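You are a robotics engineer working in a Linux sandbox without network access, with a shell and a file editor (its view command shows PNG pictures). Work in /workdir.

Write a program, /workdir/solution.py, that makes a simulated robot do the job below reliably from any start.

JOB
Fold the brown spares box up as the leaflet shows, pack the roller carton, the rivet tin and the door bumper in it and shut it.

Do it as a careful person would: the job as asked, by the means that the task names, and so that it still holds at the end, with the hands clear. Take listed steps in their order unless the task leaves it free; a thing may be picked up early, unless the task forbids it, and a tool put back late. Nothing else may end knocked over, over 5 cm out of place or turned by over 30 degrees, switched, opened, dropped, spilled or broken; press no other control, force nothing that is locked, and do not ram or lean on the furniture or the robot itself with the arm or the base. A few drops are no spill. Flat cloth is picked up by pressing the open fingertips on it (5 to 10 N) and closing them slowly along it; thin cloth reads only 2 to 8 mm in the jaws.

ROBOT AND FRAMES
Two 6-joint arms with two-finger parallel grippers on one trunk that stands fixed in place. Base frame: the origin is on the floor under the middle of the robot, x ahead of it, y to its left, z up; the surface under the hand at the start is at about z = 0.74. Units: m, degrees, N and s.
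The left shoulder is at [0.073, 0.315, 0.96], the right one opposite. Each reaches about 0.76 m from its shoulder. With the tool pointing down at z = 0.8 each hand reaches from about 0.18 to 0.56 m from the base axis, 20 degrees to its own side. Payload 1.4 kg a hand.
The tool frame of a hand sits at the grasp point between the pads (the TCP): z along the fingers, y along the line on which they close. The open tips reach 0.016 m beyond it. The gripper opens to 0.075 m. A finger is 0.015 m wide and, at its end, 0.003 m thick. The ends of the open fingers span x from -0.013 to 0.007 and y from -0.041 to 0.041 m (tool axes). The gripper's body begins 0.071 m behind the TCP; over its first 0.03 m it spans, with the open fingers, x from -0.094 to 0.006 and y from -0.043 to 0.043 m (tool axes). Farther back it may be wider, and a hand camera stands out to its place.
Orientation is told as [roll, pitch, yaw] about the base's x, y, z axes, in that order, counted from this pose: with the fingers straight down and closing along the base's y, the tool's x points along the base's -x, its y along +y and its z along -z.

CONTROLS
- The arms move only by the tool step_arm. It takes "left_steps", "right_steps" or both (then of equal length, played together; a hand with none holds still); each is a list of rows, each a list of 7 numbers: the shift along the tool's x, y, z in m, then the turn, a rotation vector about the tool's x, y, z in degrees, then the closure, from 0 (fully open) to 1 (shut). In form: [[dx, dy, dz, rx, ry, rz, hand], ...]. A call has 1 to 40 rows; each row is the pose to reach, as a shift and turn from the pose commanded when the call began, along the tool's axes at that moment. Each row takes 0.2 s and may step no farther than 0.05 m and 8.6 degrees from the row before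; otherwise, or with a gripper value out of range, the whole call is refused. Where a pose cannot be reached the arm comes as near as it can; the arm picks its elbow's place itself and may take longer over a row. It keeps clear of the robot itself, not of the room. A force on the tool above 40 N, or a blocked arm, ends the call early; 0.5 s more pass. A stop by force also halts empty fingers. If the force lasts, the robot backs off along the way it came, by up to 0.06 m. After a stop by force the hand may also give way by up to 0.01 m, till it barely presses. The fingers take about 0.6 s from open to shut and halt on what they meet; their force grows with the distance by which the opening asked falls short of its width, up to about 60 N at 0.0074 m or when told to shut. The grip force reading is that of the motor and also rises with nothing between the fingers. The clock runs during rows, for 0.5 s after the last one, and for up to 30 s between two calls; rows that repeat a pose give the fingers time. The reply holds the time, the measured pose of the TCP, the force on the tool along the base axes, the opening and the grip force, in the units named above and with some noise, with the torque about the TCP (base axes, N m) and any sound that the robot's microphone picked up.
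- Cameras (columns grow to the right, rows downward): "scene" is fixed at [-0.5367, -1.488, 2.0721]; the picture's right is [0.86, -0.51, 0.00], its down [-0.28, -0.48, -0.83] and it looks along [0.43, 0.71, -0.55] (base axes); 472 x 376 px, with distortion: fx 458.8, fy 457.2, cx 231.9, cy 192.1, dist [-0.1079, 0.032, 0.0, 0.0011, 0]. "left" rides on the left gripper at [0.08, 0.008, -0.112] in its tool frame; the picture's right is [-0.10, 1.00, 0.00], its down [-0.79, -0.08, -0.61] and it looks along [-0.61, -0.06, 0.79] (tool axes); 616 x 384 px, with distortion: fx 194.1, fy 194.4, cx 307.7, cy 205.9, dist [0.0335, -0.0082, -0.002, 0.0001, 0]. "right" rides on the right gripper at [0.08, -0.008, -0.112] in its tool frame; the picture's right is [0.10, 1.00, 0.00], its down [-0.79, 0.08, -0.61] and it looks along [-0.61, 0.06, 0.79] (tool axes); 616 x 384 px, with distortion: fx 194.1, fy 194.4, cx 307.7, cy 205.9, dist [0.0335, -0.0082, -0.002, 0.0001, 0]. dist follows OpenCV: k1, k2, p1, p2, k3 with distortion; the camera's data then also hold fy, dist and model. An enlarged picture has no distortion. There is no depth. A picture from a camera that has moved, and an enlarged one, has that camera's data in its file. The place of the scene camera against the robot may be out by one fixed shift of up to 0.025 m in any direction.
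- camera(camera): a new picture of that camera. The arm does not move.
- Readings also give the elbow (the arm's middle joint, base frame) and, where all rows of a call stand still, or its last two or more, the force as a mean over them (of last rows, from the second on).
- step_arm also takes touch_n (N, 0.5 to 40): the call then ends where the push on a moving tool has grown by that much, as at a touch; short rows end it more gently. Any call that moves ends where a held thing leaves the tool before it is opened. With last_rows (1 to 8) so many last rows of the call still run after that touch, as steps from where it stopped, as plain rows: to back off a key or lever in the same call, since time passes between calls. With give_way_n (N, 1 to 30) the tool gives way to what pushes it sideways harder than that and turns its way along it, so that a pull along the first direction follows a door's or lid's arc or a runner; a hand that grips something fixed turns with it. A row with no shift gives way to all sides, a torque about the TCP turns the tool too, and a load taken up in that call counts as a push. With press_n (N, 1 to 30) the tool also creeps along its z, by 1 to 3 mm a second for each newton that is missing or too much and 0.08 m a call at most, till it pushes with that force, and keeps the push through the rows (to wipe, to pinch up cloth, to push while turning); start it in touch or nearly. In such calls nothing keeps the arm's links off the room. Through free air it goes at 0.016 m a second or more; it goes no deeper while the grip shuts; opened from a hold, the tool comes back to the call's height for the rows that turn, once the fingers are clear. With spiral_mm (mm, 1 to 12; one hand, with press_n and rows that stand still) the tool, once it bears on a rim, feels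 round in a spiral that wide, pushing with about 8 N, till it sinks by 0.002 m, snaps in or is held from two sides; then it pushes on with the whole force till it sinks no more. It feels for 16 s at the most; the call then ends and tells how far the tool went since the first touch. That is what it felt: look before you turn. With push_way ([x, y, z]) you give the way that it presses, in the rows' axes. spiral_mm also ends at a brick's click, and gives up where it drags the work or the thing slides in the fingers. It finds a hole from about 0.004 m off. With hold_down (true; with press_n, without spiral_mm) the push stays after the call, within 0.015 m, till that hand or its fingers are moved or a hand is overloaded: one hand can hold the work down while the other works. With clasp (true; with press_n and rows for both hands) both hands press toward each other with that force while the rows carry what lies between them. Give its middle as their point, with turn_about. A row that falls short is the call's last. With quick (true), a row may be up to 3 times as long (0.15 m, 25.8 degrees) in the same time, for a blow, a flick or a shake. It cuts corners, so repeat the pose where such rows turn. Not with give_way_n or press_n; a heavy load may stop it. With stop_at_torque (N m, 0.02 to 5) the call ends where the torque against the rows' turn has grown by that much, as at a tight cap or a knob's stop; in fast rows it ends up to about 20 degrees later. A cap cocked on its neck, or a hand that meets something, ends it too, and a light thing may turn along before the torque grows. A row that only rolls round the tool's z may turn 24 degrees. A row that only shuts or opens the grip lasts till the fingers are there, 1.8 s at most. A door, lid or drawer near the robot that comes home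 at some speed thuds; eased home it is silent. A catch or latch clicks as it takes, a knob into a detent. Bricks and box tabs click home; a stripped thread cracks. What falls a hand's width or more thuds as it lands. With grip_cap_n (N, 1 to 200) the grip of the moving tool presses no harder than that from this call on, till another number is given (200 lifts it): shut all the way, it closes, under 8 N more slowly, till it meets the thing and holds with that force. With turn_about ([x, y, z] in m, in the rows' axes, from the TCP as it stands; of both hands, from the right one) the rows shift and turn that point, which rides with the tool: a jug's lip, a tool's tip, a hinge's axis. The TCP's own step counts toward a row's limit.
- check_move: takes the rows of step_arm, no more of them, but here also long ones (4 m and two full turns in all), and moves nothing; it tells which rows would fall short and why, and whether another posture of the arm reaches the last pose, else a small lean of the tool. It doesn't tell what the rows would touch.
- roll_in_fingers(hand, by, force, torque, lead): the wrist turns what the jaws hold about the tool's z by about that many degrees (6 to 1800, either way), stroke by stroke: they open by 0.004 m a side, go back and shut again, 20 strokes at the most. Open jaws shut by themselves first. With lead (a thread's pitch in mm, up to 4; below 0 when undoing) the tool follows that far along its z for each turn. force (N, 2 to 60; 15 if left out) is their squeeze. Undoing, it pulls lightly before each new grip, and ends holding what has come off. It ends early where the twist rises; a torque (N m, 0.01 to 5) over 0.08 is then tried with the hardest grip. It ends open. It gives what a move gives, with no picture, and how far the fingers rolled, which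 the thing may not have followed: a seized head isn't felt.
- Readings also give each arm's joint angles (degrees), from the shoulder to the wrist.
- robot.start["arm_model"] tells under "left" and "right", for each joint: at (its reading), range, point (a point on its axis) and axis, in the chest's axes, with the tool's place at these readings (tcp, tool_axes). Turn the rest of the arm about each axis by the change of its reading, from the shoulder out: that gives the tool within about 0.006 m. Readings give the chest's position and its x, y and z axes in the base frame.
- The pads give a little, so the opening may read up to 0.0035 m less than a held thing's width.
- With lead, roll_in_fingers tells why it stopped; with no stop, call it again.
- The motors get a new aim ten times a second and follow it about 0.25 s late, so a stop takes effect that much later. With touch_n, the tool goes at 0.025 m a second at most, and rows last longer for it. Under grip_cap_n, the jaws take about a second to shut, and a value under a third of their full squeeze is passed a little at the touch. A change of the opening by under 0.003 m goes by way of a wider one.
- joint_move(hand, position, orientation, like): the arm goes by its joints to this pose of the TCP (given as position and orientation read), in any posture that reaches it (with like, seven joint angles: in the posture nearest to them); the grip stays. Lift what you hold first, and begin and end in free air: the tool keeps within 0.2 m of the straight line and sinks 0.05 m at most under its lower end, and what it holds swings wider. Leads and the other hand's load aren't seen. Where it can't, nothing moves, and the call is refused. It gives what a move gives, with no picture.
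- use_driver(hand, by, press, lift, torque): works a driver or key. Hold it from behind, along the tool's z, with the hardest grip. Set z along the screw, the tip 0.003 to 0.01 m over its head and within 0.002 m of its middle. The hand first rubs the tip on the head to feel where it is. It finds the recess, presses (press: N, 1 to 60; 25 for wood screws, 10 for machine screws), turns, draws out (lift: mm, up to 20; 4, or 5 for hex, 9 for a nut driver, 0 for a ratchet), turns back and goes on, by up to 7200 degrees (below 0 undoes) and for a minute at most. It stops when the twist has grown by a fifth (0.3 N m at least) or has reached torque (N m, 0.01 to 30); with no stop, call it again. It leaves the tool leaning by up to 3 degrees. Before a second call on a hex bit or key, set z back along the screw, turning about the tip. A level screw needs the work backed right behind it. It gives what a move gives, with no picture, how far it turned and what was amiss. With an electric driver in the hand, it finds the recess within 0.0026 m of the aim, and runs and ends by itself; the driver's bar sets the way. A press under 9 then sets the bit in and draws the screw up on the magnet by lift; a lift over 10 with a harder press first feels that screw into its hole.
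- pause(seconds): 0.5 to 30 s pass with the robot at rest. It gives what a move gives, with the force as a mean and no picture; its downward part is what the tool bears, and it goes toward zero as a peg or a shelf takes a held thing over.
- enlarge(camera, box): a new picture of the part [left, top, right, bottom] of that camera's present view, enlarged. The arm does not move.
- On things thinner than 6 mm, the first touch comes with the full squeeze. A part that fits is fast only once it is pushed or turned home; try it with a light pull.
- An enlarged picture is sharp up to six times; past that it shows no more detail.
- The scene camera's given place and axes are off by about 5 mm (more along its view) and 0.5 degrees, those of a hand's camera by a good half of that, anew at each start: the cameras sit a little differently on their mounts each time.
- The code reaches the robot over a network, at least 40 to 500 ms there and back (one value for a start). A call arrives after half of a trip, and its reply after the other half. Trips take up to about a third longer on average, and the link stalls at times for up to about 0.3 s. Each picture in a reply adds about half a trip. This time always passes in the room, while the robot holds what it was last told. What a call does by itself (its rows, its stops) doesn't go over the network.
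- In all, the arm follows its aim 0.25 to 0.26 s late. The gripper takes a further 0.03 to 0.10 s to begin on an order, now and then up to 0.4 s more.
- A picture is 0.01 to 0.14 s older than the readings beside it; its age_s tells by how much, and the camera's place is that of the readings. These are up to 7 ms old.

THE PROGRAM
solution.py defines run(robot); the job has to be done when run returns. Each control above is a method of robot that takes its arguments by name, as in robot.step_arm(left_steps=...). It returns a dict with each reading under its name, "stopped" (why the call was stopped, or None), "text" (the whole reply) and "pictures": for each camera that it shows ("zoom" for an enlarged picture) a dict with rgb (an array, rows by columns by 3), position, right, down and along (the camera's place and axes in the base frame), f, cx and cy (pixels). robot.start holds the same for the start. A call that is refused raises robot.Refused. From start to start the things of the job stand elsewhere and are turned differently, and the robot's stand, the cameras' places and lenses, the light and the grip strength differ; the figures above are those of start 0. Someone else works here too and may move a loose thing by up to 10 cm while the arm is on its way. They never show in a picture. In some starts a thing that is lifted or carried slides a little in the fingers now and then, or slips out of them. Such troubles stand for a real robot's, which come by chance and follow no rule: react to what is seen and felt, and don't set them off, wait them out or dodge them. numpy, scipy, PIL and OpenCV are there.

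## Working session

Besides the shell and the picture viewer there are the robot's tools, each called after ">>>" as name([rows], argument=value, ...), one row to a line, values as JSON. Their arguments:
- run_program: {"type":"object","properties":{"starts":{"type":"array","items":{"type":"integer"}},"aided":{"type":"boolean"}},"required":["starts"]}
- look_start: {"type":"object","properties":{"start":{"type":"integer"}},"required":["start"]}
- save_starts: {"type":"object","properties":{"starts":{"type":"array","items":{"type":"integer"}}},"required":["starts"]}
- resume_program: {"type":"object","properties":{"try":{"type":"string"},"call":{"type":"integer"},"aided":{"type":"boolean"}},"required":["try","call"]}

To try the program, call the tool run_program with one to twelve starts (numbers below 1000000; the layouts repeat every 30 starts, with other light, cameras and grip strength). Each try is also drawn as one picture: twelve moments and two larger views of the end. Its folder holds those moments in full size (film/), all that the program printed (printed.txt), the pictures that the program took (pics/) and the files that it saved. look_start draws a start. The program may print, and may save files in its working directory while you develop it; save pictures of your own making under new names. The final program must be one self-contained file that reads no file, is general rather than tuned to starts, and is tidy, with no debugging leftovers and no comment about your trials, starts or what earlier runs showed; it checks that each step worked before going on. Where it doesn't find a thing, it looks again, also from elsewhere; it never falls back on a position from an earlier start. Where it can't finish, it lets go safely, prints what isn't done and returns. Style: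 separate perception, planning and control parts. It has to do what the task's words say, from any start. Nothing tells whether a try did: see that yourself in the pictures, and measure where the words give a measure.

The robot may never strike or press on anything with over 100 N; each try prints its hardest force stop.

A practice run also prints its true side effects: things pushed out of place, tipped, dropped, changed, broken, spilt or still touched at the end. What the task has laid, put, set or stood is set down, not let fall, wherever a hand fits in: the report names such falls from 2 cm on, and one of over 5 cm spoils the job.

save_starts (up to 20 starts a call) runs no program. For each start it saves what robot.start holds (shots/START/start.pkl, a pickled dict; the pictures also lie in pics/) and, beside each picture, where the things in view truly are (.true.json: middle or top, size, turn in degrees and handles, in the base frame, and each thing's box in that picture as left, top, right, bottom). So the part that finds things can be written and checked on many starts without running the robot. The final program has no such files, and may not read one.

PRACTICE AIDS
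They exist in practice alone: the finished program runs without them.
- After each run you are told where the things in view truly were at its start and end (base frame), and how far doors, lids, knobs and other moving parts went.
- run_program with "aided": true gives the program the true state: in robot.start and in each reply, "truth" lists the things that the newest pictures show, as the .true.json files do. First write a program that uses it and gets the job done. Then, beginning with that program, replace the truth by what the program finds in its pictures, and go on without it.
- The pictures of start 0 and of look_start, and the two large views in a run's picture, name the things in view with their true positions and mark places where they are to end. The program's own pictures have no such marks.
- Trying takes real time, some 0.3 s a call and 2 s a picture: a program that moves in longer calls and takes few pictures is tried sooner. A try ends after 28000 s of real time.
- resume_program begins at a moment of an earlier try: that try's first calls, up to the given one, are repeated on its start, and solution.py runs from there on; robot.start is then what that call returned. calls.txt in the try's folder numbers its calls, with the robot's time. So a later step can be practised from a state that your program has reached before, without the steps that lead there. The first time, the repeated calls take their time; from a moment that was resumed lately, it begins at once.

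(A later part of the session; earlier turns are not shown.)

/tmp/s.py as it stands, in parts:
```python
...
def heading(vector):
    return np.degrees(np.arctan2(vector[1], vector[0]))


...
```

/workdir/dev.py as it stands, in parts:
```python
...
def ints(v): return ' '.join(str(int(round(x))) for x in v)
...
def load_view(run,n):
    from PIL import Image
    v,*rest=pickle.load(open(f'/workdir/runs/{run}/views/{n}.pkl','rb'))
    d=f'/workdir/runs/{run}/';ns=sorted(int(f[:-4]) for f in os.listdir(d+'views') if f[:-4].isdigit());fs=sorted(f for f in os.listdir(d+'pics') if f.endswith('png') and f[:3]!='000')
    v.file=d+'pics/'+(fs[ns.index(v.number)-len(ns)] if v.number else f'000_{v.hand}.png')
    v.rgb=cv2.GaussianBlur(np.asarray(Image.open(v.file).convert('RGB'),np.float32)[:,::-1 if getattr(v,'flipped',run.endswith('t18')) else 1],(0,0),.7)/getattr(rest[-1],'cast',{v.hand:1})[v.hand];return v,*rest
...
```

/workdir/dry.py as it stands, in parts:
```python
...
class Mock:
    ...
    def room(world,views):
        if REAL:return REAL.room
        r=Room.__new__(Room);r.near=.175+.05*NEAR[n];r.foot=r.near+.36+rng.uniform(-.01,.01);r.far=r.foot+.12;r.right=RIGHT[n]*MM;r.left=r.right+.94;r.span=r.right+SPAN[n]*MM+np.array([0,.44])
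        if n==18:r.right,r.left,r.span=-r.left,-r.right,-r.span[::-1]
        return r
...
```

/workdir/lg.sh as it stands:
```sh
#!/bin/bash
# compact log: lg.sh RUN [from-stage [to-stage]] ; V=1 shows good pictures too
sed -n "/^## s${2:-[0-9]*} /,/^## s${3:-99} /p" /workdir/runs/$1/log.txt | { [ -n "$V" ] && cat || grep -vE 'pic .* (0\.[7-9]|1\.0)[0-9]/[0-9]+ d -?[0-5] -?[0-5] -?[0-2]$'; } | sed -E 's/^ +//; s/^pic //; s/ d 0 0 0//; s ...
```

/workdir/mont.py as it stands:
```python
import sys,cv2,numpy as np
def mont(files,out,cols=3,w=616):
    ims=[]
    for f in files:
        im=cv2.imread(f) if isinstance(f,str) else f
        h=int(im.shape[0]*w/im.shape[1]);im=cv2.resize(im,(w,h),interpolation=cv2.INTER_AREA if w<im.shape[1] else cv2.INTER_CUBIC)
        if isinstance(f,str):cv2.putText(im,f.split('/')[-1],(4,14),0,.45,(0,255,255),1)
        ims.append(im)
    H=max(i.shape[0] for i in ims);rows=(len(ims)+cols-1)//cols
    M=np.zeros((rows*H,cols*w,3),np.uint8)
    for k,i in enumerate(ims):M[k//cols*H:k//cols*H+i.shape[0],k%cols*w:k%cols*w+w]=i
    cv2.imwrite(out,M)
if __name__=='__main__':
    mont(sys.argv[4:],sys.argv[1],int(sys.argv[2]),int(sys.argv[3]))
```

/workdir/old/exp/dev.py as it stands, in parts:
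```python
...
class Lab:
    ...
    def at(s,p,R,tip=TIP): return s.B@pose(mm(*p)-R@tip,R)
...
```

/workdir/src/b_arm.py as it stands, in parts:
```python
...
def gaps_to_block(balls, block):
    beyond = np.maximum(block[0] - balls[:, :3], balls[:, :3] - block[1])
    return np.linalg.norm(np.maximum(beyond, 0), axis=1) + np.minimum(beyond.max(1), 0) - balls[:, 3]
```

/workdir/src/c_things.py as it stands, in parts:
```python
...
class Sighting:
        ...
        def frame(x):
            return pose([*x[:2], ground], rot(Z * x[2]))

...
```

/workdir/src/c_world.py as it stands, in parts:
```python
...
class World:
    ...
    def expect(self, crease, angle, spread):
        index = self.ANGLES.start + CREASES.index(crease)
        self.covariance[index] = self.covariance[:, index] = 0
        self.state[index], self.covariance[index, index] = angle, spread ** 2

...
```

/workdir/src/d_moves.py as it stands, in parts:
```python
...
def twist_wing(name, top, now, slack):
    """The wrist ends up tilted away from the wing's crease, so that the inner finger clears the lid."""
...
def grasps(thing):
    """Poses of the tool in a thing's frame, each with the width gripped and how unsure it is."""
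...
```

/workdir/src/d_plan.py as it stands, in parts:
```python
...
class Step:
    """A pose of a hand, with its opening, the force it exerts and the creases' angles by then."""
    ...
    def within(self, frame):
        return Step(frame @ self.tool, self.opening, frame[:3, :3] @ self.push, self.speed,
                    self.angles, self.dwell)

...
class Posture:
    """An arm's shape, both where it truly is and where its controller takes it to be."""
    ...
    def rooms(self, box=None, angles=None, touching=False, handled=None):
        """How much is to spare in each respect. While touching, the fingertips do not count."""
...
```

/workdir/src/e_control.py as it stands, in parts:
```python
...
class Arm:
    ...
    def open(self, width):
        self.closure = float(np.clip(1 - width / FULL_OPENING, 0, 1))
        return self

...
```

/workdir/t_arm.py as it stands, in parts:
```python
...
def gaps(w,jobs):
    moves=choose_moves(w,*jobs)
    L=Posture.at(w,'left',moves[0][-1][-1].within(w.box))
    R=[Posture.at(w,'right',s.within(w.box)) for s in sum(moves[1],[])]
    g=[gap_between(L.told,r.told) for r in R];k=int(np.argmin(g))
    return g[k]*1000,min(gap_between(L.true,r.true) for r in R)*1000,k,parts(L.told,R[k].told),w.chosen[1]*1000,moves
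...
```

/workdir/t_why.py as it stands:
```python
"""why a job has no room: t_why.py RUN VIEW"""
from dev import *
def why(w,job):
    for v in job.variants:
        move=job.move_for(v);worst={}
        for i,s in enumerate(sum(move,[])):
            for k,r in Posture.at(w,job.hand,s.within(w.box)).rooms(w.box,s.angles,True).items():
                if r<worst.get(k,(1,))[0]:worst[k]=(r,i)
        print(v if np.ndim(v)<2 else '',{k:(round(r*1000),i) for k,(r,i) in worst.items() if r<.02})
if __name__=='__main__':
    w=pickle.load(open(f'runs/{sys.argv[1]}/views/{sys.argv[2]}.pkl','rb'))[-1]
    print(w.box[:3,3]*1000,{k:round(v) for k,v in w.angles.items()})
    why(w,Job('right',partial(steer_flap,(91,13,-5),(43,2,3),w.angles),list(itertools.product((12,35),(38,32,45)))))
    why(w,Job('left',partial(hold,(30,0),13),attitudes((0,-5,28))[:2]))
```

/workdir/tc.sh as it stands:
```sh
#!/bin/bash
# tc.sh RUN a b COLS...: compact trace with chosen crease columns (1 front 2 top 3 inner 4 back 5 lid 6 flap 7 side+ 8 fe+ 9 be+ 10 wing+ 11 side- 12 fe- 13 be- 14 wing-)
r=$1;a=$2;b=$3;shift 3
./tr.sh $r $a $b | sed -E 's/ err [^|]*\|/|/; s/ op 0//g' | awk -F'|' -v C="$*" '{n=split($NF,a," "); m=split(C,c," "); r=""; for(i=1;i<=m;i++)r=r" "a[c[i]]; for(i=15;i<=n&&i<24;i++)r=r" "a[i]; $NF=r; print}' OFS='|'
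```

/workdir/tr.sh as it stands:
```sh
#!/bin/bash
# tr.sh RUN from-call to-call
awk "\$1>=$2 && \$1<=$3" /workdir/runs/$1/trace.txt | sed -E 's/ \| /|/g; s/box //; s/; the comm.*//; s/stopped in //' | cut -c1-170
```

>>> run_program(starts=[179,158,154,178], aided=true)

```text
start 179: the program ran to its end; ended at 837 s after 298 calls; force stops 0; side effects: none; picture: runs/083_start179/film.png
truly, at the start (base frame, m): brown spares box middle [0.364, -0.069, 0.741], turned 173.0 degrees; roller carton middle [0.438, 0.257, 0.751], turned 17.0 degrees; brown spares box inside top [0.364, -0.07, 0.743], turned 173.0 degrees; rivet tin middle [0.244, 0.129, 0.75], turned -16.0 degrees; door bumper middle [0.317, -0.451, 0.75], turned 31.0 degrees; brown spares box back wall middle [0.351, -0.171, 0.741], turned to -0.0 degrees (shut 90.0, open 0.0); brown spares box inner wall middle [0.385, 0.093, 0.741], turned to -0.0 degrees (shut 90.0, open 0.0); brown spares box wall top middle [0.381, 0.064, 0.741], turned to -0.0 degrees (shut 90.0, open 0.0); brown spares box front wall middle [0.378, 0.034, 0.741], turned to -0.0 degrees (shut 90.0, open 0.0); brown spares box right front ear middle [0.26, 0.048, 0.741], turned to -0.0 degrees (shut 90.0, open 0.0); brown spares box lid middle [0.339, -0.268, 0.741], turned to 0.0 degrees (shut 90.0, open 0.0); brown spares box right back ear middle [0.234, -0.155, 0.741], turned to 0.0 degrees (shut 90.0, open 0.0); brown spares box left back ear middle [0.469, -0.185, 0.741], turned to 0.0 degrees (shut 90.0, open 0.0); brown spares box right lid wing middle [0.232, -0.258, 0.741], turned to 0.0 degrees (shut 90.0, open 0.0); brown spares box left lid wing middle [0.445, -0.285, 0.741], turned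 to 0.0 degrees (shut 90.0, open 0.0); brown spares box right side middle [0.247, -0.054, 0.741], turned to 0.0 degrees (shut 90.0, open 0.0)
truly, at the end (base frame, m): brown spares box middle [0.349, 0.06, 0.741], turned 178.0 degrees; roller carton middle [0.438, 0.257, 0.751], turned 17.0 degrees; brown spares box inside top [0.349, 0.058, 0.743], turned 178.0 degrees; rivet tin middle [0.35, 0.326, 0.75], turned -124.0 degrees; door bumper middle [0.53, 0.334, 0.75], turned -2.0 degrees; brown spares box lid flap middle [0.339, -0.192, 0.872], turned to -2.5 degrees (shut 90.0, open 0.0); brown spares box lid middle [0.342, -0.116, 0.817], turned to -2.2 degrees (shut 90.0, open 0.0); brown spares box wall top middle [0.352, 0.133, 0.795], turned to 79.3 degrees (shut 90.0, open 0.0); brown spares box left lid wing middle [0.43, -0.11, 0.835], turned to 87.3 degrees (shut 90.0, open 0.0); brown spares box right lid wing middle [0.235, -0.114, 0.819], turned to 0.3 degrees (shut 90.0, open 0.0); brown spares box front wall middle [0.352, 0.136, 0.768], turned to 89.6 degrees (shut 90.0, open 0.0); brown spares box right front ear middle [0.289, 0.135, 0.769], turned to 89.6 degrees (shut 90.0, open 0.0); brown spares box inner wall middle [0.352, 0.129, 0.77], turned to 99.8 degrees (shut 90.0, open 0.0); brown spares box right side middle [0.257, 0.063, 0.768], turned to 88.7 degrees (shut 90.0, open 0.0); brown spares box left side middle [0.441, 0.056, 0.768], turned to 88.6 degrees (shut 90.0, open 0.0); brown spares box back wall middle [0.345, -0.038, 0.758], turned to 38.7 degrees (shut 90.0, open 0.0)
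truly, parts that move: brown spares box back wall turns from 90 (shut) to 0 (open) degrees: -0 at the start, -0.6 to 67.4 on the way, 38.7 at the end; brown spares box inner wall turns from 90 (shut) to 0 (open) degrees: -0 at the start, -0 to 107.6 on the way, 99.8 at the end; brown spares box wall top turns from 90 (shut) to 0 (open) degrees: -0 at the start, -0 to 97.1 on the way, 79.3 at the end; brown spares box front wall turns from 90 (shut) to 0 (open) degrees: -0 at the start, -0.3 to 94.1 on the way, 89.6 at the end; brown spares box right front ear turns from 90 (shut) to 0 (open) degrees: -0 at the start, -5.5 to 134.1 on the way, 89.6 at the end; brown spares box lid turns from 90 (shut) to 0 (open) degrees: 0 at the start, -2.2 to 12 on the way, -2.2 at the end; brown spares box right back ear turns from 90 (shut) to 0 (open) degrees: 0 at the start, -5.5 to 150.9 on the way, 88.1 at the end; brown spares box left back ear turns from 90 (shut) to 0 (open) degrees: 0 at the start, -3.3 to 151.7 on the way, 88.6 at the end
folding the wing-: a move was cut short (right hand out of reach, approached as far as the arm can: row 4 (row 4: the arm would meet the robot's body; short by 0.005 m and 0.0 degrees))
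STOPPED at 12 fold the lid's wings folding the wing-

start 158: the program ran to its end; ended at 928 s after 358 calls; force stops 0; side effects: none; picture: runs/083_start158/film.png
truly, at the start (base frame, m): brown spares box middle [0.44, -0.082, 0.741], turned 167.0 degrees; roller carton middle [0.356, 0.158, 0.751], turned 7.0 degrees; brown spares box inside top [0.44, -0.083, 0.743], turned 167.0 degrees; rivet tin middle [0.595, 0.172, 0.75], turned -131.0 degrees; door bumper middle [0.42, -0.512, 0.75], turned 54.0 degrees; brown spares box right front ear middle [0.349, 0.045, 0.741], turned to -0.0 degrees (shut 90.0, open 0.0); brown spares box right lid wing middle [0.289, -0.256, 0.741], turned to 0.0 degrees (shut 90.0, open 0.0); brown spares box lid middle [0.394, -0.278, 0.741], turned to -0.0 degrees (shut 90.0, open 0.0); brown spares box back wall middle [0.417, -0.182, 0.741], turned to -0.0 degrees (shut 90.0, open 0.0); brown spares box right back ear middle [0.302, -0.155, 0.741], turned to 0.0 degrees (shut 90.0, open 0.0); brown spares box inner wall middle [0.477, 0.077, 0.741], turned to -0.0 degrees (shut 90.0, open 0.0); brown spares box wall top middle [0.47, 0.048, 0.741], turned to -0.0 degrees (shut 90.0, open 0.0); brown spares box right side middle [0.325, -0.055, 0.741], turned to 0.0 degrees (shut 90.0, open 0.0); brown spares box front wall middle [0.464, 0.019, 0.741], turned to -0.0 degrees (shut 90.0, open 0.0); brown spares box lid flap middle [0.373, -0.369, 0.741], turned to 0.0 degrees (shut 90.0, open 0.0); brown spares box left lid wing middle [0.498, -0.305, 0.741], turned to 0.0 degrees (shut 90.0, open 0.0)
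truly, at the end (base frame, m): brown spares box wall top middle [0.372, 0.139, 0.795], turned to 80.7 degrees (shut 90.0, open 0.0); brown spares box front wall middle [0.372, 0.142, 0.768], turned to 89.6 degrees (shut 90.0, open 0.0); brown spares box inner wall middle [0.372, 0.135, 0.769], turned to 98.7 degrees (shut 90.0, open 0.0); brown spares box lid flap middle [0.372, 0.131, 0.766], turned to 85.6 degrees (shut 90.0, open 0.0); brown spares box lid middle [0.372, 0.059, 0.791], turned to 94.0 degrees (shut 90.0, open 0.0); brown spares box right side middle [0.28, 0.066, 0.768], turned to 89.7 degrees (shut 90.0, open 0.0); brown spares box right lid wing middle [0.284, 0.062, 0.771], turned to 88.1 degrees (shut 90.0, open 0.0); brown spares box left side middle [0.464, 0.065, 0.768], turned to 89.7 degrees (shut 90.0, open 0.0); grey care caddy middle [0.455, 0.491, 0.756], turned -90.0 degrees; brown spares box back wall middle [0.372, -0.012, 0.768], turned to 88.6 degrees (shut 90.0, open 0.0); leaflet middle [0.709, -0.219, 0.885], turned -88.0 degrees
truly, parts that move: brown spares box right front ear turns from 90 (shut) to 0 (open) degrees: -0 at the start, -6.4 to 134.6 on the way, 89.6 at the end; brown spares box right lid wing turns from 90 (shut) to 0 (open) degrees: 0 at the start, 0 to 148.3 on the way, 88.1 at the end; brown spares box lid turns from 90 (shut) to 0 (open) degrees: -0 at the start, -1.8 to 94 on the way, 94 at the end; brown spares box back wall turns from 90 (shut) to 0 (open) degrees: -0 at the start, -0.6 to 90.5 on the way, 88.6 at the end; brown spares box right back ear turns from 90 (shut) to 0 (open) degrees: 0 at the start, -6.3 to 151.2 on the way, 90.3 at the end; brown spares box inner wall turns from 90 (shut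) to 0 (open) degrees: -0 at the start, -0.2 to 102.8 on the way, 98.7 at the end; brown spares box wall top turns from 90 (shut) to 0 (open) degrees: -0 at the start, -0 to 97 on the way, 80.7 at the end; brown spares box right side turns from 90 (shut) to 0 (open) degrees: 0 at the start, 0 to 137.7 on the way, 89.7 at the end
moving the roller carton aside: the grip missed
finished 907.1 front=89/90 top=82/81 inner=95/99 back=95/89 lid=93/94 flap=81/86 side+=88/90 front ear+=82/90 back ear+=86/90 wing+=86/88 side-=88/90 front ear-=82/90 back ear-=86/90 wing-=86/88

start 154: the program ran to its end; ended at 907 s after 345 calls; force stops 0; side effects: none; picture: runs/083_start154/film.png
truly, at the start (base frame, m): brown spares box middle [0.456, 0.071, 0.741], turned -170.0 degrees; roller carton middle [0.446, 0.313, 0.751], turned 159.0 degrees; brown spares box inside top [0.456, 0.069, 0.743], turned -170.0 degrees; rivet tin middle [0.618, 0.262, 0.75], turned 154.0 degrees; door bumper middle [0.384, -0.414, 0.75], turned 24.0 degrees; brown spares box right back ear middle [0.358, -0.051, 0.741], turned to 0.0 degrees (shut 90.0, open 0.0); brown spares box inner wall middle [0.426, 0.231, 0.741], turned to -0.0 degrees (shut 90.0, open 0.0); brown spares box wall top middle [0.432, 0.202, 0.741], turned to -0.0 degrees (shut 90.0, open 0.0); brown spares box front wall middle [0.437, 0.173, 0.741], turned to -0.0 degrees (shut 90.0, open 0.0); brown spares box right front ear middle [0.321, 0.151, 0.741], turned to -0.0 degrees (shut 90.0, open 0.0); brown spares box right lid wing middle [0.387, -0.15, 0.741], turned to 0.0 degrees (shut 90.0, open 0.0); brown spares box right side middle [0.339, 0.05, 0.741], turned to 0.0 degrees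 (shut 90.0, open 0.0); brown spares box back wall middle [0.474, -0.031, 0.741], turned to -0.0 degrees (shut 90.0, open 0.0); brown spares box lid middle [0.492, -0.127, 0.741], turned to 0.0 degrees (shut 90.0, open 0.0); brown spares box left front ear middle [0.553, 0.193, 0.741], turned to -0.0 degrees (shut 90.0, open 0.0); brown spares box left side middle [0.572, 0.092, 0.741], turned to 0.0 degrees (shut 90.0, open 0.0)
truly, at the end (base frame, m): brown spares box wall top middle [0.374, 0.144, 0.795], turned to 81.2 degrees (shut 90.0, open 0.0); brown spares box front wall middle [0.374, 0.147, 0.768], turned to 89.6 degrees (shut 90.0, open 0.0); brown spares box inner wall middle [0.374, 0.14, 0.769], turned to 98.3 degrees (shut 90.0, open 0.0); brown spares box lid flap middle [0.375, 0.136, 0.766], turned to 86.1 degrees (shut 90.0, open 0.0); brown spares box lid middle [0.375, 0.064, 0.791], turned to 93.6 degrees (shut 90.0, open 0.0); brown spares box right side middle [0.283, 0.069, 0.768], turned to 89.6 degrees (shut 90.0, open 0.0); brown spares box right lid wing middle [0.287, 0.066, 0.771], turned to 88.1 degrees (shut 90.0, open 0.0); brown spares box left side middle [0.467, 0.071, 0.768], turned to 89.6 degrees (shut 90.0, open 0.0); brown spares box back wall middle [0.376, -0.007, 0.768], turned to 89.1 degrees (shut 90.0, open 0.0); grey care caddy middle [0.455, 0.591, 0.756], turned -90.0 degrees
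truly, parts that move: brown spares box right back ear turns from 90 (shut) to 0 (open) degrees: 0 at the start, -1.3 to 151.6 on the way, 89.6 at the end; brown spares box inner wall turns from 90 (shut) to 0 (open) degrees: -0 at the start, -0 to 103.1 on the way, 98.3 at the end; brown spares box wall top turns from 90 (shut) to 0 (open) degrees: -0 at the start, -0 to 97.1 on the way, 81.2 at the end; brown spares box front wall turns from 90 (shut) to 0 (open) degrees: -0 at the start, -0.3 to 94.9 on the way, 89.6 at the end; brown spares box right front ear turns from 90 (shut) to 0 (open) degrees: -0 at the start, -1.3 to 134.8 on the way, 89.6 at the end; brown spares box right lid wing turns from 90 (shut) to 0 (open) degrees: 0 at the start, 0 to 146 on the way, 88.1 at the end; brown spares box right side turns from 90 (shut) to 0 (open) degrees: 0 at the start, 0 to 134.9 on the way, 89.6 at the end; brown spares box back wall turns from 90 (shut) to 0 (open) degrees: -0 at the start, -1.2 to 90.5 on the way, 89.1 at the end
finished 885.0 front=89/90 top=81/81 inner=93/98 back=98/89 lid=91/94 flap=84/86 side+=87/90 front ear+=84/90 back ear+=86/90 wing+=86/88 side-=87/90 front ear-=84/90 back ear-=86/90 wing-=82/88

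start 178: the program ran to its end; ended at 212 s after 92 calls; force stops 0; side effects: none; picture: runs/083_start178/film.png
truly, at the start (base frame, m): brown spares box middle [0.36, -0.114, 0.741], turned -176.0 degrees; roller carton middle [0.285, 0.165, 0.751], turned -125.0 degrees; brown spares box inside top [0.36, -0.116, 0.743], turned -176.0 degrees; rivet tin middle [0.395, 0.184, 0.75], turned 75.0 degrees; door bumper middle [0.532, -0.436, 0.75], turned -45.0 degrees; brown spares box back wall middle [0.368, -0.217, 0.741], turned to -0.0 degrees (shut 90.0, open 0.0); brown spares box right front ear middle [0.235, -0.021, 0.741], turned to -0.0 degrees (shut 90.0, open 0.0); brown spares box inner wall middle [0.348, 0.048, 0.741], turned to -0.0 degrees (shut 90.0, open 0.0); brown spares box wall top middle [0.35, 0.018, 0.741], turned to -0.0 degrees (shut 90.0, open 0.0); brown spares box front wall middle [0.352, -0.012, 0.741], turned to -0.0 degrees (shut 90.0, open 0.0); brown spares box lid middle [0.376, -0.315, 0.741], turned to 0.0 degrees (shut 90.0, open 0.0); brown spares box left back ear middle [0.486, -0.208, 0.741], turned to 0.0 degrees (shut 90.0, open 0.0); leaflet middle [0.605, -0.15, 0.885], turned -93.0 degrees; brown spares box left lid wing middle [0.483, -0.31, 0.741], turned to 0.0 degrees (shut 90.0, open 0.0); brown spares box right back ear middle [0.25, -0.226, 0.741], turned to 0.0 degrees (shut 90.0, open 0.0); brown spares box left side middle [0.478, -0.105, 0.741], turned to 0.0 degrees (shut 90.0, open 0.0)
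truly, at the end (base frame, m): brown spares box middle [0.36, -0.114, 0.741], turned -176.0 degrees; roller carton middle [0.502, 0.222, 0.751], turned -88.0 degrees; brown spares box inside top [0.36, -0.116, 0.743], turned -176.0 degrees; rivet tin middle [0.425, 0.248, 0.75], turned 173.0 degrees; door bumper middle [0.532, -0.436, 0.75], turned -45.0 degrees; brown spares box lid middle [0.376, -0.315, 0.741], turned to 0.0 degrees (shut 90.0, open 0.0); brown spares box right lid wing middle [0.269, -0.327, 0.741], turned to 0.0 degrees (shut 90.0, open 0.0); brown spares box back wall middle [0.368, -0.217, 0.741], turned to -0.0 degrees (shut 90.0, open 0.0); brown spares box right back ear middle [0.25, -0.226, 0.741], turned to 0.0 degrees (shut 90.0, open 0.0); brown spares box lid flap middle [0.383, -0.408, 0.741], turned to 0.0 degrees (shut 90.0, open 0.0); brown spares box left lid wing middle [0.483, -0.31, 0.741], turned to 0.0 degrees (shut 90.0, open 0.0); brown spares box left back ear middle [0.486, -0.208, 0.741], turned to 0.0 degrees (shut 90.0, open 0.0); brown spares box right side middle [0.242, -0.124, 0.741], turned to 0.0 degrees (shut 90.0, open 0.0); grey care caddy middle [0.355, 0.491, 0.756], turned -90.0 degrees; leaflet middle [0.605, -0.15, 0.885], turned -93.0 degrees; brown spares box left side middle [0.478, -0.105, 0.741], turned to 0.0 degrees (shut 90.0, open 0.0)
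truly, parts that move: brown spares box back wall turns from 90 (shut) to 0 (open) degrees: -0 at the start, -0 to -0 on the way, -0 at the end; brown spares box right front ear turns from 90 (shut) to 0 (open) degrees: -0 at the start, -0 to -0 on the way, -0 at the end; brown spares box inner wall turns from 90 (shut) to 0 (open) degrees: -0 at the start, -0 to -0 on the way, -0 at the end; brown spares box wall top turns from 90 (shut) to 0 (open) degrees: -0 at the start, -0 to -0 on the way, -0 at the end; brown spares box front wall turns from 90 (shut) to 0 (open) degrees: -0 at the start, -0 to -0 on the way, -0 at the end; brown spares box lid turns from 90 (shut) to 0 (open) degrees: 0 at the start, 0 to 0 on the way, 0 at the end; brown spares box left back ear turns from 90 (shut) to 0 (open) degrees: 0 at the start, 0 to 0 on the way, 0 at the end; brown spares box left lid wing turns from 90 (shut) to 0 (open) degrees: 0 at the start, 0 to 0 on the way, 0 at the end
moving the door bumper aside: no hand can take it
moving the door bumper aside: no hand can take it
moving the door bumper aside: the hands have no room to work
STOPPED at 1 clear room for folding moving the door bumper aside
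```

```bash
cd /workdir; ./lg.sh 083_start178 1 | cut -c1-2600; ./lg.sh 083_start179 12 | cut -c1-1500; for r in 179 158 154; do ./lg.sh 083_start$r 4 4 | cut -c1-400; done; grep -n "def go" -A32 dev.py
```

```text
## s1 call 44;# moving carton aside 44 t80;carton 287 165 ov 0.83 sh 0.83 err 2 0 -1;51 l 0.00/0 d 1 0 1;carton 505 224 ov 0.83 sh 0.83 err 3 2 0;# moving tin aside 51 t104;53 l 0.00/32 d -1 0 0;tin 397 183 err 2 -1 0;tin 425 248 err 0 0 0;# moving bumper aside 57 t131;!! moving bumper aside: no hand can take it;box 360 -114 4 err 0 1 0.1 ;carton 501 219 ov 0.84 sh 0.84 err -1 -3 -2;tin 424 246 err -1 -2 0;bumper 535 -428 ov 0.81 sh 0.87 err 3 8 -7;# moving bumper aside 70 t157;!! moving bumper aside: no hand can take it;box 360 -114 4 err 0 1 0.1 ;carton 504 220 ov 0.86 sh 0.86 err 2 -2 0;tin 425 246 err 0 -2 0;bumper 532 -437 ov 0.90 sh 0.59* err 0 -1 -5;# moving bumper aside 78 t171;bumper 533 -436 ov 0.88 sh 0.88 err 1 0 3;!! moving bumper aside: hands have no room to work;box 360 -114 4 err 0 1 0.2 ;carton 503 221 ov 0.85 sh 0.85 err 1 -1 4;tin 424 247 err -1 -1 0;bumper 534 -436 ov 0.91 sh 0.56 err 2 0 -5;!! STOPPED at 1 clear room for folding moving bumper aside;
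## s12 call 278;# folding wing- 278 t757;282 r 0.62/112 d 1 -1 0;!! folding wing-: a move was cut short (right hand out of reach, approached as far as arm can: row 4 (row 4: arm would meet robot's body; short by 0.005 m and 0.0 degrees));box 349 60 -2 err 0 0 0.0 top=94/79 inner=94/100 back=38/39 wing-=1/0;carton 439 254 ov 0.80 sh 0.80 err 1 -3 1;tin 348 326 ov 0.87 sh 0.87 err -2 0 0;bumper 529 330 ov 0.88 sh 0.95 err -1 -4 4;!! STOPPED at 12 fold lid's wings folding wing-;
## s4 call 109;# folding side- 109 t272;# lifting edge of side- 109 t272;# sliding box 109 t272;box 387 -32 -1 err 1 0 -0.1 ;box 383 -32 -1 err 0 1 0.1 side-=10/9;# sliding box 128 t310;box 391 -34 -1 err 1 0 -0.0 ;box 391 -34 -1 err 2 1 -0.3 side-=79/81
s5 call 155;# folding back ear+ 155 t369;# sliding box 155 t369;box 355 -31 -1 err 1 0 -0.0 ;171 r 0.60/157 d 1 0 0;box 355 -31 -1 err 1 1 0.0 
s6 call 177;# folding back ear- 177 t428;box 352 -31 -2 err 1 2 0.1 back ear-=92/88
s7 call 187;# folding front ear+ 187 t462;box 352 -31 -2 err 2 0 -0.0 front ear+=81/78
s8 call 198;# folding front ear- 198 t497;box 350 -31 -1 err 1 0 0.2 front ear-=81/78
s9 call 207;# locking front wall 207 t526;lag finger s 1 1 -1;<< heard: click, click >>;box 352 -25 -1 err 1 0 0.1 front=92/90 top=94/79 inner=95/100
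s10 call 225;# raising back wall 225 t596;# lifting edge of flap 225 t596;# sliding box 225 t596;box 350 49 0 err 1 0 0.1 top=94/79 inner=95/100 ;# sliding box 237 t630;box 353 63 -1 err 1 0 0.1 top=94/79 inner=94/100 ;box 353 61 -1 err 1 0 0.2 top=94/79 inner=94/100 flap=14/14 ;267 r 0.00/39;box 352 59 -0 err 0 0 -0.1 top=94/79 inner=94/100 back=38/39 lid=1/0 flap=2/2 
s11 call 267;# folding wing+ 267 t706;271 r 0.00/52 d 1 0 0;box 349 59 -2 err 2 1 -0.3 top=94/79 inner=94/100 back=38/39 wing+=86/87 
s12 call 278;# folding wing- 278 t757;282 r 0.62/112 d 1 -1 0;!! folding wing-: a move was cut short (right hand out of reach, approached as far as arm can: row 4 (row 4: arm would meet robot's body; short by 0.005 m and 0.0 degrees));box 349 60 -2 err 0 0 0.0 top=94/79 inner=94/100 back=38/39 wing-=1/0;carton 439 254 ov 0.80 sh 0.80 err 1 -3 1;tin 348 326 ov 0.87 sh 0.87 err -2 0 0;bumper 529 330
## s4 call 139;# folding side- 139 t278;# lifting edge of side- 139 t278;# sliding box 139 t278;box 395 -31 -2 err 1 0 -0.1 ;box 395 -31 -2 err 0 2 -0.0 side-=11/11;box 395 -31 -2 err 1 0 -0.2 side-=79/81
s5 call 176;# folding back ear+ 176 t346;# sliding box 176 t346;box 370 -31 -2 err 1 0 -0.0 ;190 r 0.59/160 d 2 1 0;box 370 -31 -2 err 3 1 0.2 
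s6 call 196;# folding back ear- 196 t395;box 370 -31 -2 err 2 2 -0.0 back ear-=91/88
s7 call 206;# folding front ear+ 206 t427;box 370 -31 -2 err 3 0 0.1 front ear+=80/78
s8 call 217;# folding front ear- 217 t457;box 369 -30 -2 err 2 1 0.3 front ear-=83/78
s9 call 226;# locking front wall 226 t483;lag finger s 0 1 0;<< heard: click, click >>;box 371 -28 -2 err 2 0 0.0 front=87/90 top=82/80 inner=95/99
s10 call 243;# raising back wall 243 t541;# lifting edge of flap 243 t541;# sliding box 243 t541;box 372 53 0 err 2 0 0.2 ;# sliding box 255 t569;box 374 65 -1 err 1 -1 0.2 ;box 374 61 -1 err 1 0 0.4 flap=13/13 ;285 r 0.00/28;box 373 60 -0 err 2 -2 0.2 back=38/39 lid=1/4 flap=4/4 
s11 call 285;# folding wing+ 285 t633;296 r 0.64/111 d -2 1 1;box 373 60 -1 err 3 -1 0.2 back=38/39 wing+=85/87 
s12 call 296;# folding wing- 296 t682;box 373 60 -1 err 2 -2 0.3 back=37/38 wing-=92/86
s13 call 306;# folding flap 306 t718;310 r 0.00/32 d 0 -1 0;box 372 60 -1 err 2 -1 0.1 back=36/36 lid=0/0 flap=61/62 wing-=92/86
s14 call 317;# packing carton 317 t761;320 l 0.00/54 d 0 -3 0;carton 493 237 ov 0.84 sh 0.84 err 3 -1 0;carton 350 70 ov 0.73 sh 0.79* err 7 -9 2
s15 call 324;# packing tin 324 t796;326 l 0.00/0;tin 595 173 ov 0.82 sh 0.82 err 0 1 0;tin 420 79 err 1 -1 0
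s16 call 330;# packing bumper 330 t821;bumper 372 252 ov 0.86 sh 0.96 err 1 -2 0;336 l 0.69/99 d 1 0 -1;bumper 375 26 err 2 -1 1
s17 call 336;# shutting lid 336 t842;lag lid did  5 2 5;lag flap did 2 2 -1;lag lid did  4 -3 5;356 r 0.63/161 d 2 1 1;355 l 0.53/123 d 3 3 1;351 l 0.66/188 d 1 -2 0;box 372 66 -0 err 1 -1 0.3 back=95/89 lid=93/94 ;
## s4 call 117;# folding side- 117 t237;# lifting edge of side- 117 t237;# sliding box 117 t237;box 391 -26 0 err 1 0 -0.1 ;box 392 -26 0 err 0 -1 -0.0 side-=8/8;# sliding box 134 t265;box 393 -27 0 err 0 0 -0.2 ;box 393 -26 -0 err 1 1 -0.0 side-=78/79
s5 call 161;# folding back ear+ 161 t311;# sliding box 161 t311;box 373 -26 -1 err 0 0 -0.2 ;175 r 0.62/165 d 1 3 0;box 373 -25 -1 err 0 1 0.1 
s6 call 181;# folding back ear- 181 t357;box 369 -27 -2 err 1 1 0.1 
s7 call 191;# folding front ear+ 191 t388;box 369 -27 -2 err 1 1 0.0 front ear+=80/78
s8 call 202;# folding front ear- 202 t420;box 364 -24 -0 err 0 0 0.1 front ear-=81/78
s9 call 211;# locking front wall 211 t445;lag finger s 2 1 0;<< heard: click, click >>;box 368 -23 -0 err 1 0 0.1 front=89/90 top=81/80 inner=93/99 side-=84/89
s10 call 229;# raising back wall 229 t510;# lifting edge of flap 229 t510;# sliding box 229 t510;box 371 52 1 err 2 0 0.0 inner=93/99 ;# sliding box 239 t536;box 375 67 0 err 2 0 0.1 inner=93/99 ;box 375 64 0 err 1 0 0.4 inner=93/99 flap=13/13 ;269 r 0.00/36 d 1 0 0;box 375 62 1 err 1 -1 -0.1 inner=93/99 back=40/39 lid=-2/4 flap=6/3 
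s11 call 269;# folding wing+ 269 t601;box 375 62 -0 err 2 1 0.0 inner=93/99 back=38/39 wing+=86/87 
s12 call 280;# folding wing- 280 t651;box 375 62 -0 err 2 0 0.1 inner=93/99 back=38/40 wing-=82/85
s13 call 290;# folding flap 290 t687;294 r 0.00/28 d 1 -1 1;300 l 0.68/196 d 0 -1 -1;box 375 61 0 err 2 0 -0.0 inner=93/99 back=36/38 lid=3/0 flap=61/62 
s14 call 301;# packing carton 301 t730;carton 449 312 ov 0.86 sh 0.86 err 3 -1 -0;carton 350 82 ov 0.71 sh 0.72 err 7 1 -2
s15 call 309;# packing tin 309 t770;311 l 0.00/0 d 0 1 1;tin 621 262 ov 0.85 sh 0.85 err 3 0 0;tin 417 83 ov 0.97 sh 1.00 err 1 0 0
s16 call 316;# packing bumper 316 t797;318 l 0.00/0 d 1 1 0;bumper 340 318 err 3 -2 2;bumper 379 31 err 2 1 1
s17 call 323;# shutting lid 323 t821;329 r 0.60/68 d -2 0 0;lag lid did  2 0 4;lag flap did 3 1 0;lag lid did  3 -3 4;343 r 0.67/143 d -4 1 1;342 l 0.45/141 d 1 1 1;338 l 0.57/189 d 1 -2 0;box 375 70 1 err 0 -1 -0.1 inner=93/98 back=98/89 lid=91/94 wing-=82/88;
85:def go(robot,load=None,until=99,script=None,tries=1,chunk=40,then=None,chunks={}):
86-    import e_control;e_control.ROWS_A_CALL=chunk
87-    os.makedirs('views',exist_ok=True);spy=Spy(robot);rig=spy.rig=Rig(spy,World(things_to_pack()));first=0;spy.tries=tries
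88-    if load:
89-        rig.world,rig.arms,pinched,first,state=pickle.load(open(f'/workdir/runs/{load}.pkl','rb'));spy.__dict__.update(state);rig.world.__dict__.setdefault('cast',dict.fromkeys(HANDS,1))
90-    if spy.flipped:spy.robot=Mirror(robot);spy.n+=1
91-    todo=stages(rig);folder=todo[-1][1].__self__;instrument(spy)
92-    if load:folder.pinched=pinched
93-    if script:return script(rig,folder,spy)
94-    try:
95-        for k,(name,f) in list(enumerate(todo))[first:until]:
96-            pickle.dump((rig.world,rig.arms,folder.pinched,k,{n:spy.__dict__[n] for n in('n','pics','A','T','things','gauge','flipped') if n in spy.__dict__}),open(f's{k}.pkl','wb'))
97-            log(f'## s{k} call {spy.n} cpu {time.process_time():.0f}');e_control.ROWS_A_CALL=chunks.get(k,chunk);f()
98-            if k==0:
99-                r=rig.world.room;log('room',ints(np.array([r.near,r.far,r.foot,r.right,r.left,*r.span])*1000))
100-                if spy.T is not None:spy.gauge=rig.world.box@inverse(spy.T);log('gauge',(rig.world.box-spy.T)[:3,3]*1000,rotvec(spy.gauge))
101-        if then:then(rig,folder,spy)
102-        print('finished',spy.clock,spy.bad(CREASES))
103-    except (Trouble,Enough) as t:
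104-        f_task.print('STOPPED at',k,name,t);rig.let_go()
105-    with suppress(Trouble):rig.stand_by()
106-def load_view(run,n):
107-    from PIL import Image
108-    v,*rest=pickle.load(open(f'/workdir/runs/{run}/views/{n}.pkl','rb'))
109-    d=f'/workdir/runs/{run}/';ns=sorted(int(f[:-4]) for f in os.listdir(d+'views') if f[:-4].isdigit());fs=sorted(f for f in os.listdir(d+'pics') if f.endswith('png') and f[:3]!='000')
110-    v.file=d+'pics/'+(fs[ns.index(v.number)-len(ns)] if v.number else f'000_{v.hand}.png')
111-    v.rgb=cv2.GaussianBlur(np.asarray(Image.open(v.file).convert('RGB'),np.float32)[:,::-1 if getattr(v,'flipped',run.endswith('t18')) else 1],(0,0),.7)/getattr(rest[-1],'cast',{v.hand:1})[v.hand];return v,*rest
112-def tips(rig,spy,hand):
113-    a=rig.arms[hand];T=inverse(spy.gauge@spy.T)@a.tool
114-    return ' '.join(str(apply(T,TIP+Y*s*a.opening/2)*1000) for s in(-1,1))+f' op {a.opening*1000:.1f} g {spy.last[hand+"_grip_force"]} F {a.exerted}'
```

```bash
cd /workdir && cat > t_b.py <<'E'
from t_mc import *
import collections
w=pickle.load(open('runs/083_start178/s1.pkl','rb'))[0]
r=w.room;print(r.near,r.far,r.foot,r.span,r.right,r.left,ints(w.box[:2,3]*1000))
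for f in glob.glob('runs/*start118/s1.pkl')+glob.glob('runs/*start28/s1.pkl'):
    try:q=pickle.load(open(f,'rb'))[0].room;print(f,q.far,q.foot,q.span,q.right)
    except Exception as e:pass
t=w.things[2];print(ints(t.frame[:2,3]*1000),heading(t.frame[:,0]),t.size)
out=[]
for grasp,width,unsure in grasps(t):
    R=Posture.at(w,'right',Step(t.frame@grasp,min(width+.026,.075))).rooms(touching=True,handled=t);k=min(R,key=R.get)
    out.append((round(R[k]*1000),k,round(heading(-(t.frame@grasp)[:,0])),round(unsure*1000),round(R['joints']*1000),round(R['room']*1000)))
print(sorted(out)[::-1][:14])
E
python t_b.py; grep -B3 -A3 "robot's body" runs/083_start179/texts.txt | cut -c1-150 | head -5; grep -B10 "robot's body" runs/083_start179/texts.txt | head -5;  ./tc.sh 083_start179 278 286 4 5 14; cat > t_w.py <<'E'
from t_mc import *
for f in ['083_start179','082_start130','081_start118']:
  w=pickle.load(open(f'runs/{f}/s12.pkl','rb'))[0];print(f,ints(w.box[:2,3]*1000),round(heading(w.box[:,0])),w.room.foot,w.room.span)
  for name in('wing-','wing+'):
   w.expect(name,0,1)
   for slack in(0,25,35,45):
    mv=twist_wing(name,151,w.angles,slack);res={}
    for i,s in enumerate(sum(mv,[])):
        p=Posture.at(w,'right',s.within(w.box));R=p.rooms(w.box,s.angles,True);R['told']=gaps_to_block(p.told_hand,PLATFORM).min()
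        for k,r in R.items():
            if r<res.get(k,(1,))[0]:res[k]=(r,i)
    print(name,slack,' '.join(f'{k}{r*1000:+.0f}@{i}' for k,(r,i) in res.items() if r<.04))
E
python t_w.py
```

```text
0.17 0.675 0.52 [-0.4  0. ] -0.675 0.275 351 -123
runs/081_start118/s1.pkl 0.675 0.52 [-0.4  0. ] -0.675
runs/075_start28/s1.pkl 0.675 0.52 [-0.4  0. ] -0.665
514 -444 128.0 [0.1 0.  0. ]
[(-2, 'room', 38, 16, 103, -2), (-11, 'room', -52, 31, 133, -11), (-13, 'room', -52, 27, 60, -13), (-13, 'room', -52, 19, 118, -13), (-14, 'room', -52, 15, 45, -14), (-16, 'room', -52, 6, 130, -16), (-20, 'room', 38, 13, 70, -20), (-21, 'room', -52, 3, 77, -21), (-21, 'room', -52, 0, 24, -21), (-28, 'room', -52, 15, 2, -28), (-32, 'room', -52, 19, 68, -32), (-37, 'room', -142, 10, -4, -37), (-51, 'room', 128, 27, -46, -51), (-54, 'joints', 128, 15, -54, -30)]
right_grip_force: 0.1
right_joint angles: [25.8, -35.6, 0.0, 168.7, 17.5, 56.0, -90.9]
right_elbow: [-0.0599, -0.358, 1.1751]
right hand out of reach, approached as far as the arm can: row 4 (row 4: the arm would meet the robot's body; short by 0.005 m and 0.0 degrees)
right joints allow a turn about the tool's z of: [210.0, 0.0]
left_joint angles: [24.2, 34.9, 0.0, 119.8, 3.0, 63.0, 23.8]
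left_elbow: [0.216, 0.23, 1.177]
right_position: [0.218, -0.1613, 0.8452]
right_orientation: [-34.5, -28.6, 134.9]
right_wrist_force: [-0.2, -1.7, 3.8]
279 l 32 4 75 ln 30|349 59 -2| 39 -1 0
280 r -122 -239 137 op 45 ln -44|349 59 -2| 39 -1 0
283 l 27 4 1 ln 29|349 59 -2| 39 -1 0
284 r -122 -209 98 op 45 ln -45|349 59 -2| 39 -1 0
285 349 59 -2| 39 -1 0
286 349 59 -2| 39 -1 0
083_start179 339 73 0 0.525 [-0.3  0.2]
wing- 0 joints-138@0 platform-39@1 told-33@1
wing- 25 joints-24@0 platform-17@1 told-11@1
wing- 35 joints+5@1 platform-8@1 told-2@1
wing- 45 joints+14@1 platform-2@1 told+6@1
wing+ 0 joints+18@24 room+27@4
wing+ 25 joints+18@24 room+28@1
wing+ 35 joints+18@24 room+31@1
wing+ 45 joints+18@24 room+36@1
082_start130 354 70 -1 0.535 [-0.2  0.3]
wing- 0 joints-117@0 platform-35@1 told-26@1
wing- 25 joints-12@0 platform-10@1 told-4@1
wing- 35 joints+10@1 platform-1@1 told+6@1
wing- 45 joints+19@1 platform+8@1 told+14@1
wing+ 0 joints+19@24 room+29@6
wing+ 25 joints+19@24 room+34@1
wing+ 35 joints+19@24 room+36@4
wing+ 45 joints+19@24 room+36@1
081_start118 339 69 -2 0.52 [-0.4  0. ]
wing- 0 joints-109@0 platform-37@1 told-13@1
wing- 25 joints-8@1 platform-17@1 told+6@1
wing- 35 joints+1@1 platform-10@1 told+11@1
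wing- 45 joints+10@1 platform-6@1 told+16@1
wing+ 0 joints+24@24 room+33@5
wing+ 25 joints+24@24 room+35@1
wing+ 35 joints+24@24 room+38@1
wing+ 45 joints+24@24
```

```bash
cd /workdir && cat > t_b2.py <<'E'
from t_mc import *
import re,os
for f in sorted(glob.glob('runs/08[123]_*/s1.pkl')+glob.glob('runs/079_*/s1.pkl')):
    w,_,_,_,st=pickle.load(open(f,'rb'));r=w.room;n=int(f.split('start')[1].split('/')[0])
    print(n%30,round(r.foot*1000),ints(np.array(r.span)*1000),round(np.diff(r.span)[0]*1000),end=' | ')
w=pickle.load(open('runs/083_start178/s1.pkl','rb'))[0];t=w.things[2];print();print(t.size*1000)
out=[]
for grasp,width,unsure in grasps(t):
    p=Posture.at(w,'right',Step(t.frame@grasp,min(width+.026,.075)));R=p.rooms(touching=True,handled=t);k=min(R,key=R.get);g=w.room.gaps(p.true)
    out.append((round(R[k]*1000),k,round(heading(-(t.frame@grasp)[:,0])),round(unsure*1000),int(g.argmin()),ints(p.true[g.argmin()]*1000)))
for o in sorted(out)[::-1][:8]:print(o)
E
python t_b2.py; python - <<'E'
import sys;sys.path.insert(0,'/workdir')
import dev,os
from PIL import Image
ns=sorted(int(f[:-4]) for f in os.listdir('runs/083_start178/views') if f[:-4].isdigit());print(ns[-14:])
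fs=[dev.load_view('083_start178',n)[0] for n in ns[-6:]]
print([(v.hand,v.file[-14:]) for v in fs])
os.system('python mont.py pics/m.png 2 616 '+' '.join(v.file for v in fs if v.hand=='right')+' runs/083_start178/pics/000_scene.png')
E
```

```text
2 615 -496 -59 438 | 4 635 -230 232 462 | 5 635 -265 205 470 | 6 585 -265 205 470 | 7 635 -360 105 465 | 8 635 -405 20 425 | 10 535 -170 301 471 | 13 580 -328 135 463 | 17 595 -455 21 476 | 18 640 -120 335 455 | 20 630 -300 160 460 | 29 525 -305 155 460 | 16 580 -410 55 465 | 18 640 -129 340 469 | 28 520 -399 35 434 | 29 525 -310 150 460 | 0 645 -213 248 461 | 1 635 -275 180 455 | 10 535 -170 301 471 | 18 640 -120 335 455 | 20 630 -301 160 461 | 29 525 -305 155 460 | 2 615 -486 -50 436 | 3 580 -290 175 464 | 4 635 -227 230 457 | 5 630 -265 198 463 | 6 585 -263 203 466 | 7 635 -355 110 465 | 8 635 -385 16 401 | 9 625 -243 220 463 | 10 535 -165 299 464 | 29 525 -304 154 457 | 0 645 -215 247 462 | 1 635 -280 180 460 | 4 635 -235 230 465 | 8 635 -400 15 415 | 28 520 -445 40 484 | 29 525 -313 155 468 | 
[60. 26. 21.]
(-2, 'room', 38, 16, 112, '557 -455 867 12')
(-11, 'room', -52, 31, 2, '536 -426 755 2')
(-13, 'room', -52, 27, 5, '538 -430 759 2')
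(-13, 'room', -52, 19, 2, '537 -427 752 2')
(-14, 'room', -52, 15, 5, '539 -430 755 2')
(-16, 'room', -52, 6, 2, '538 -430 748 2')
(-20, 'room', 38, 13, 112, '580 -437 857 12')
(-21, 'room', -52, 3, 43, '559 -437 826 14')
[62, 65, 66, 69, 70, 73, 74, 77, 78, 81, 85, 86, 89, 90]
[('right', '/099_right.png'), ('right', '/103_right.png'), ('left', 's/108_left.png'), ('right', '/109_right.png'), ('left', 's/112_left.png'), ('right', '/113_right.png')]
```

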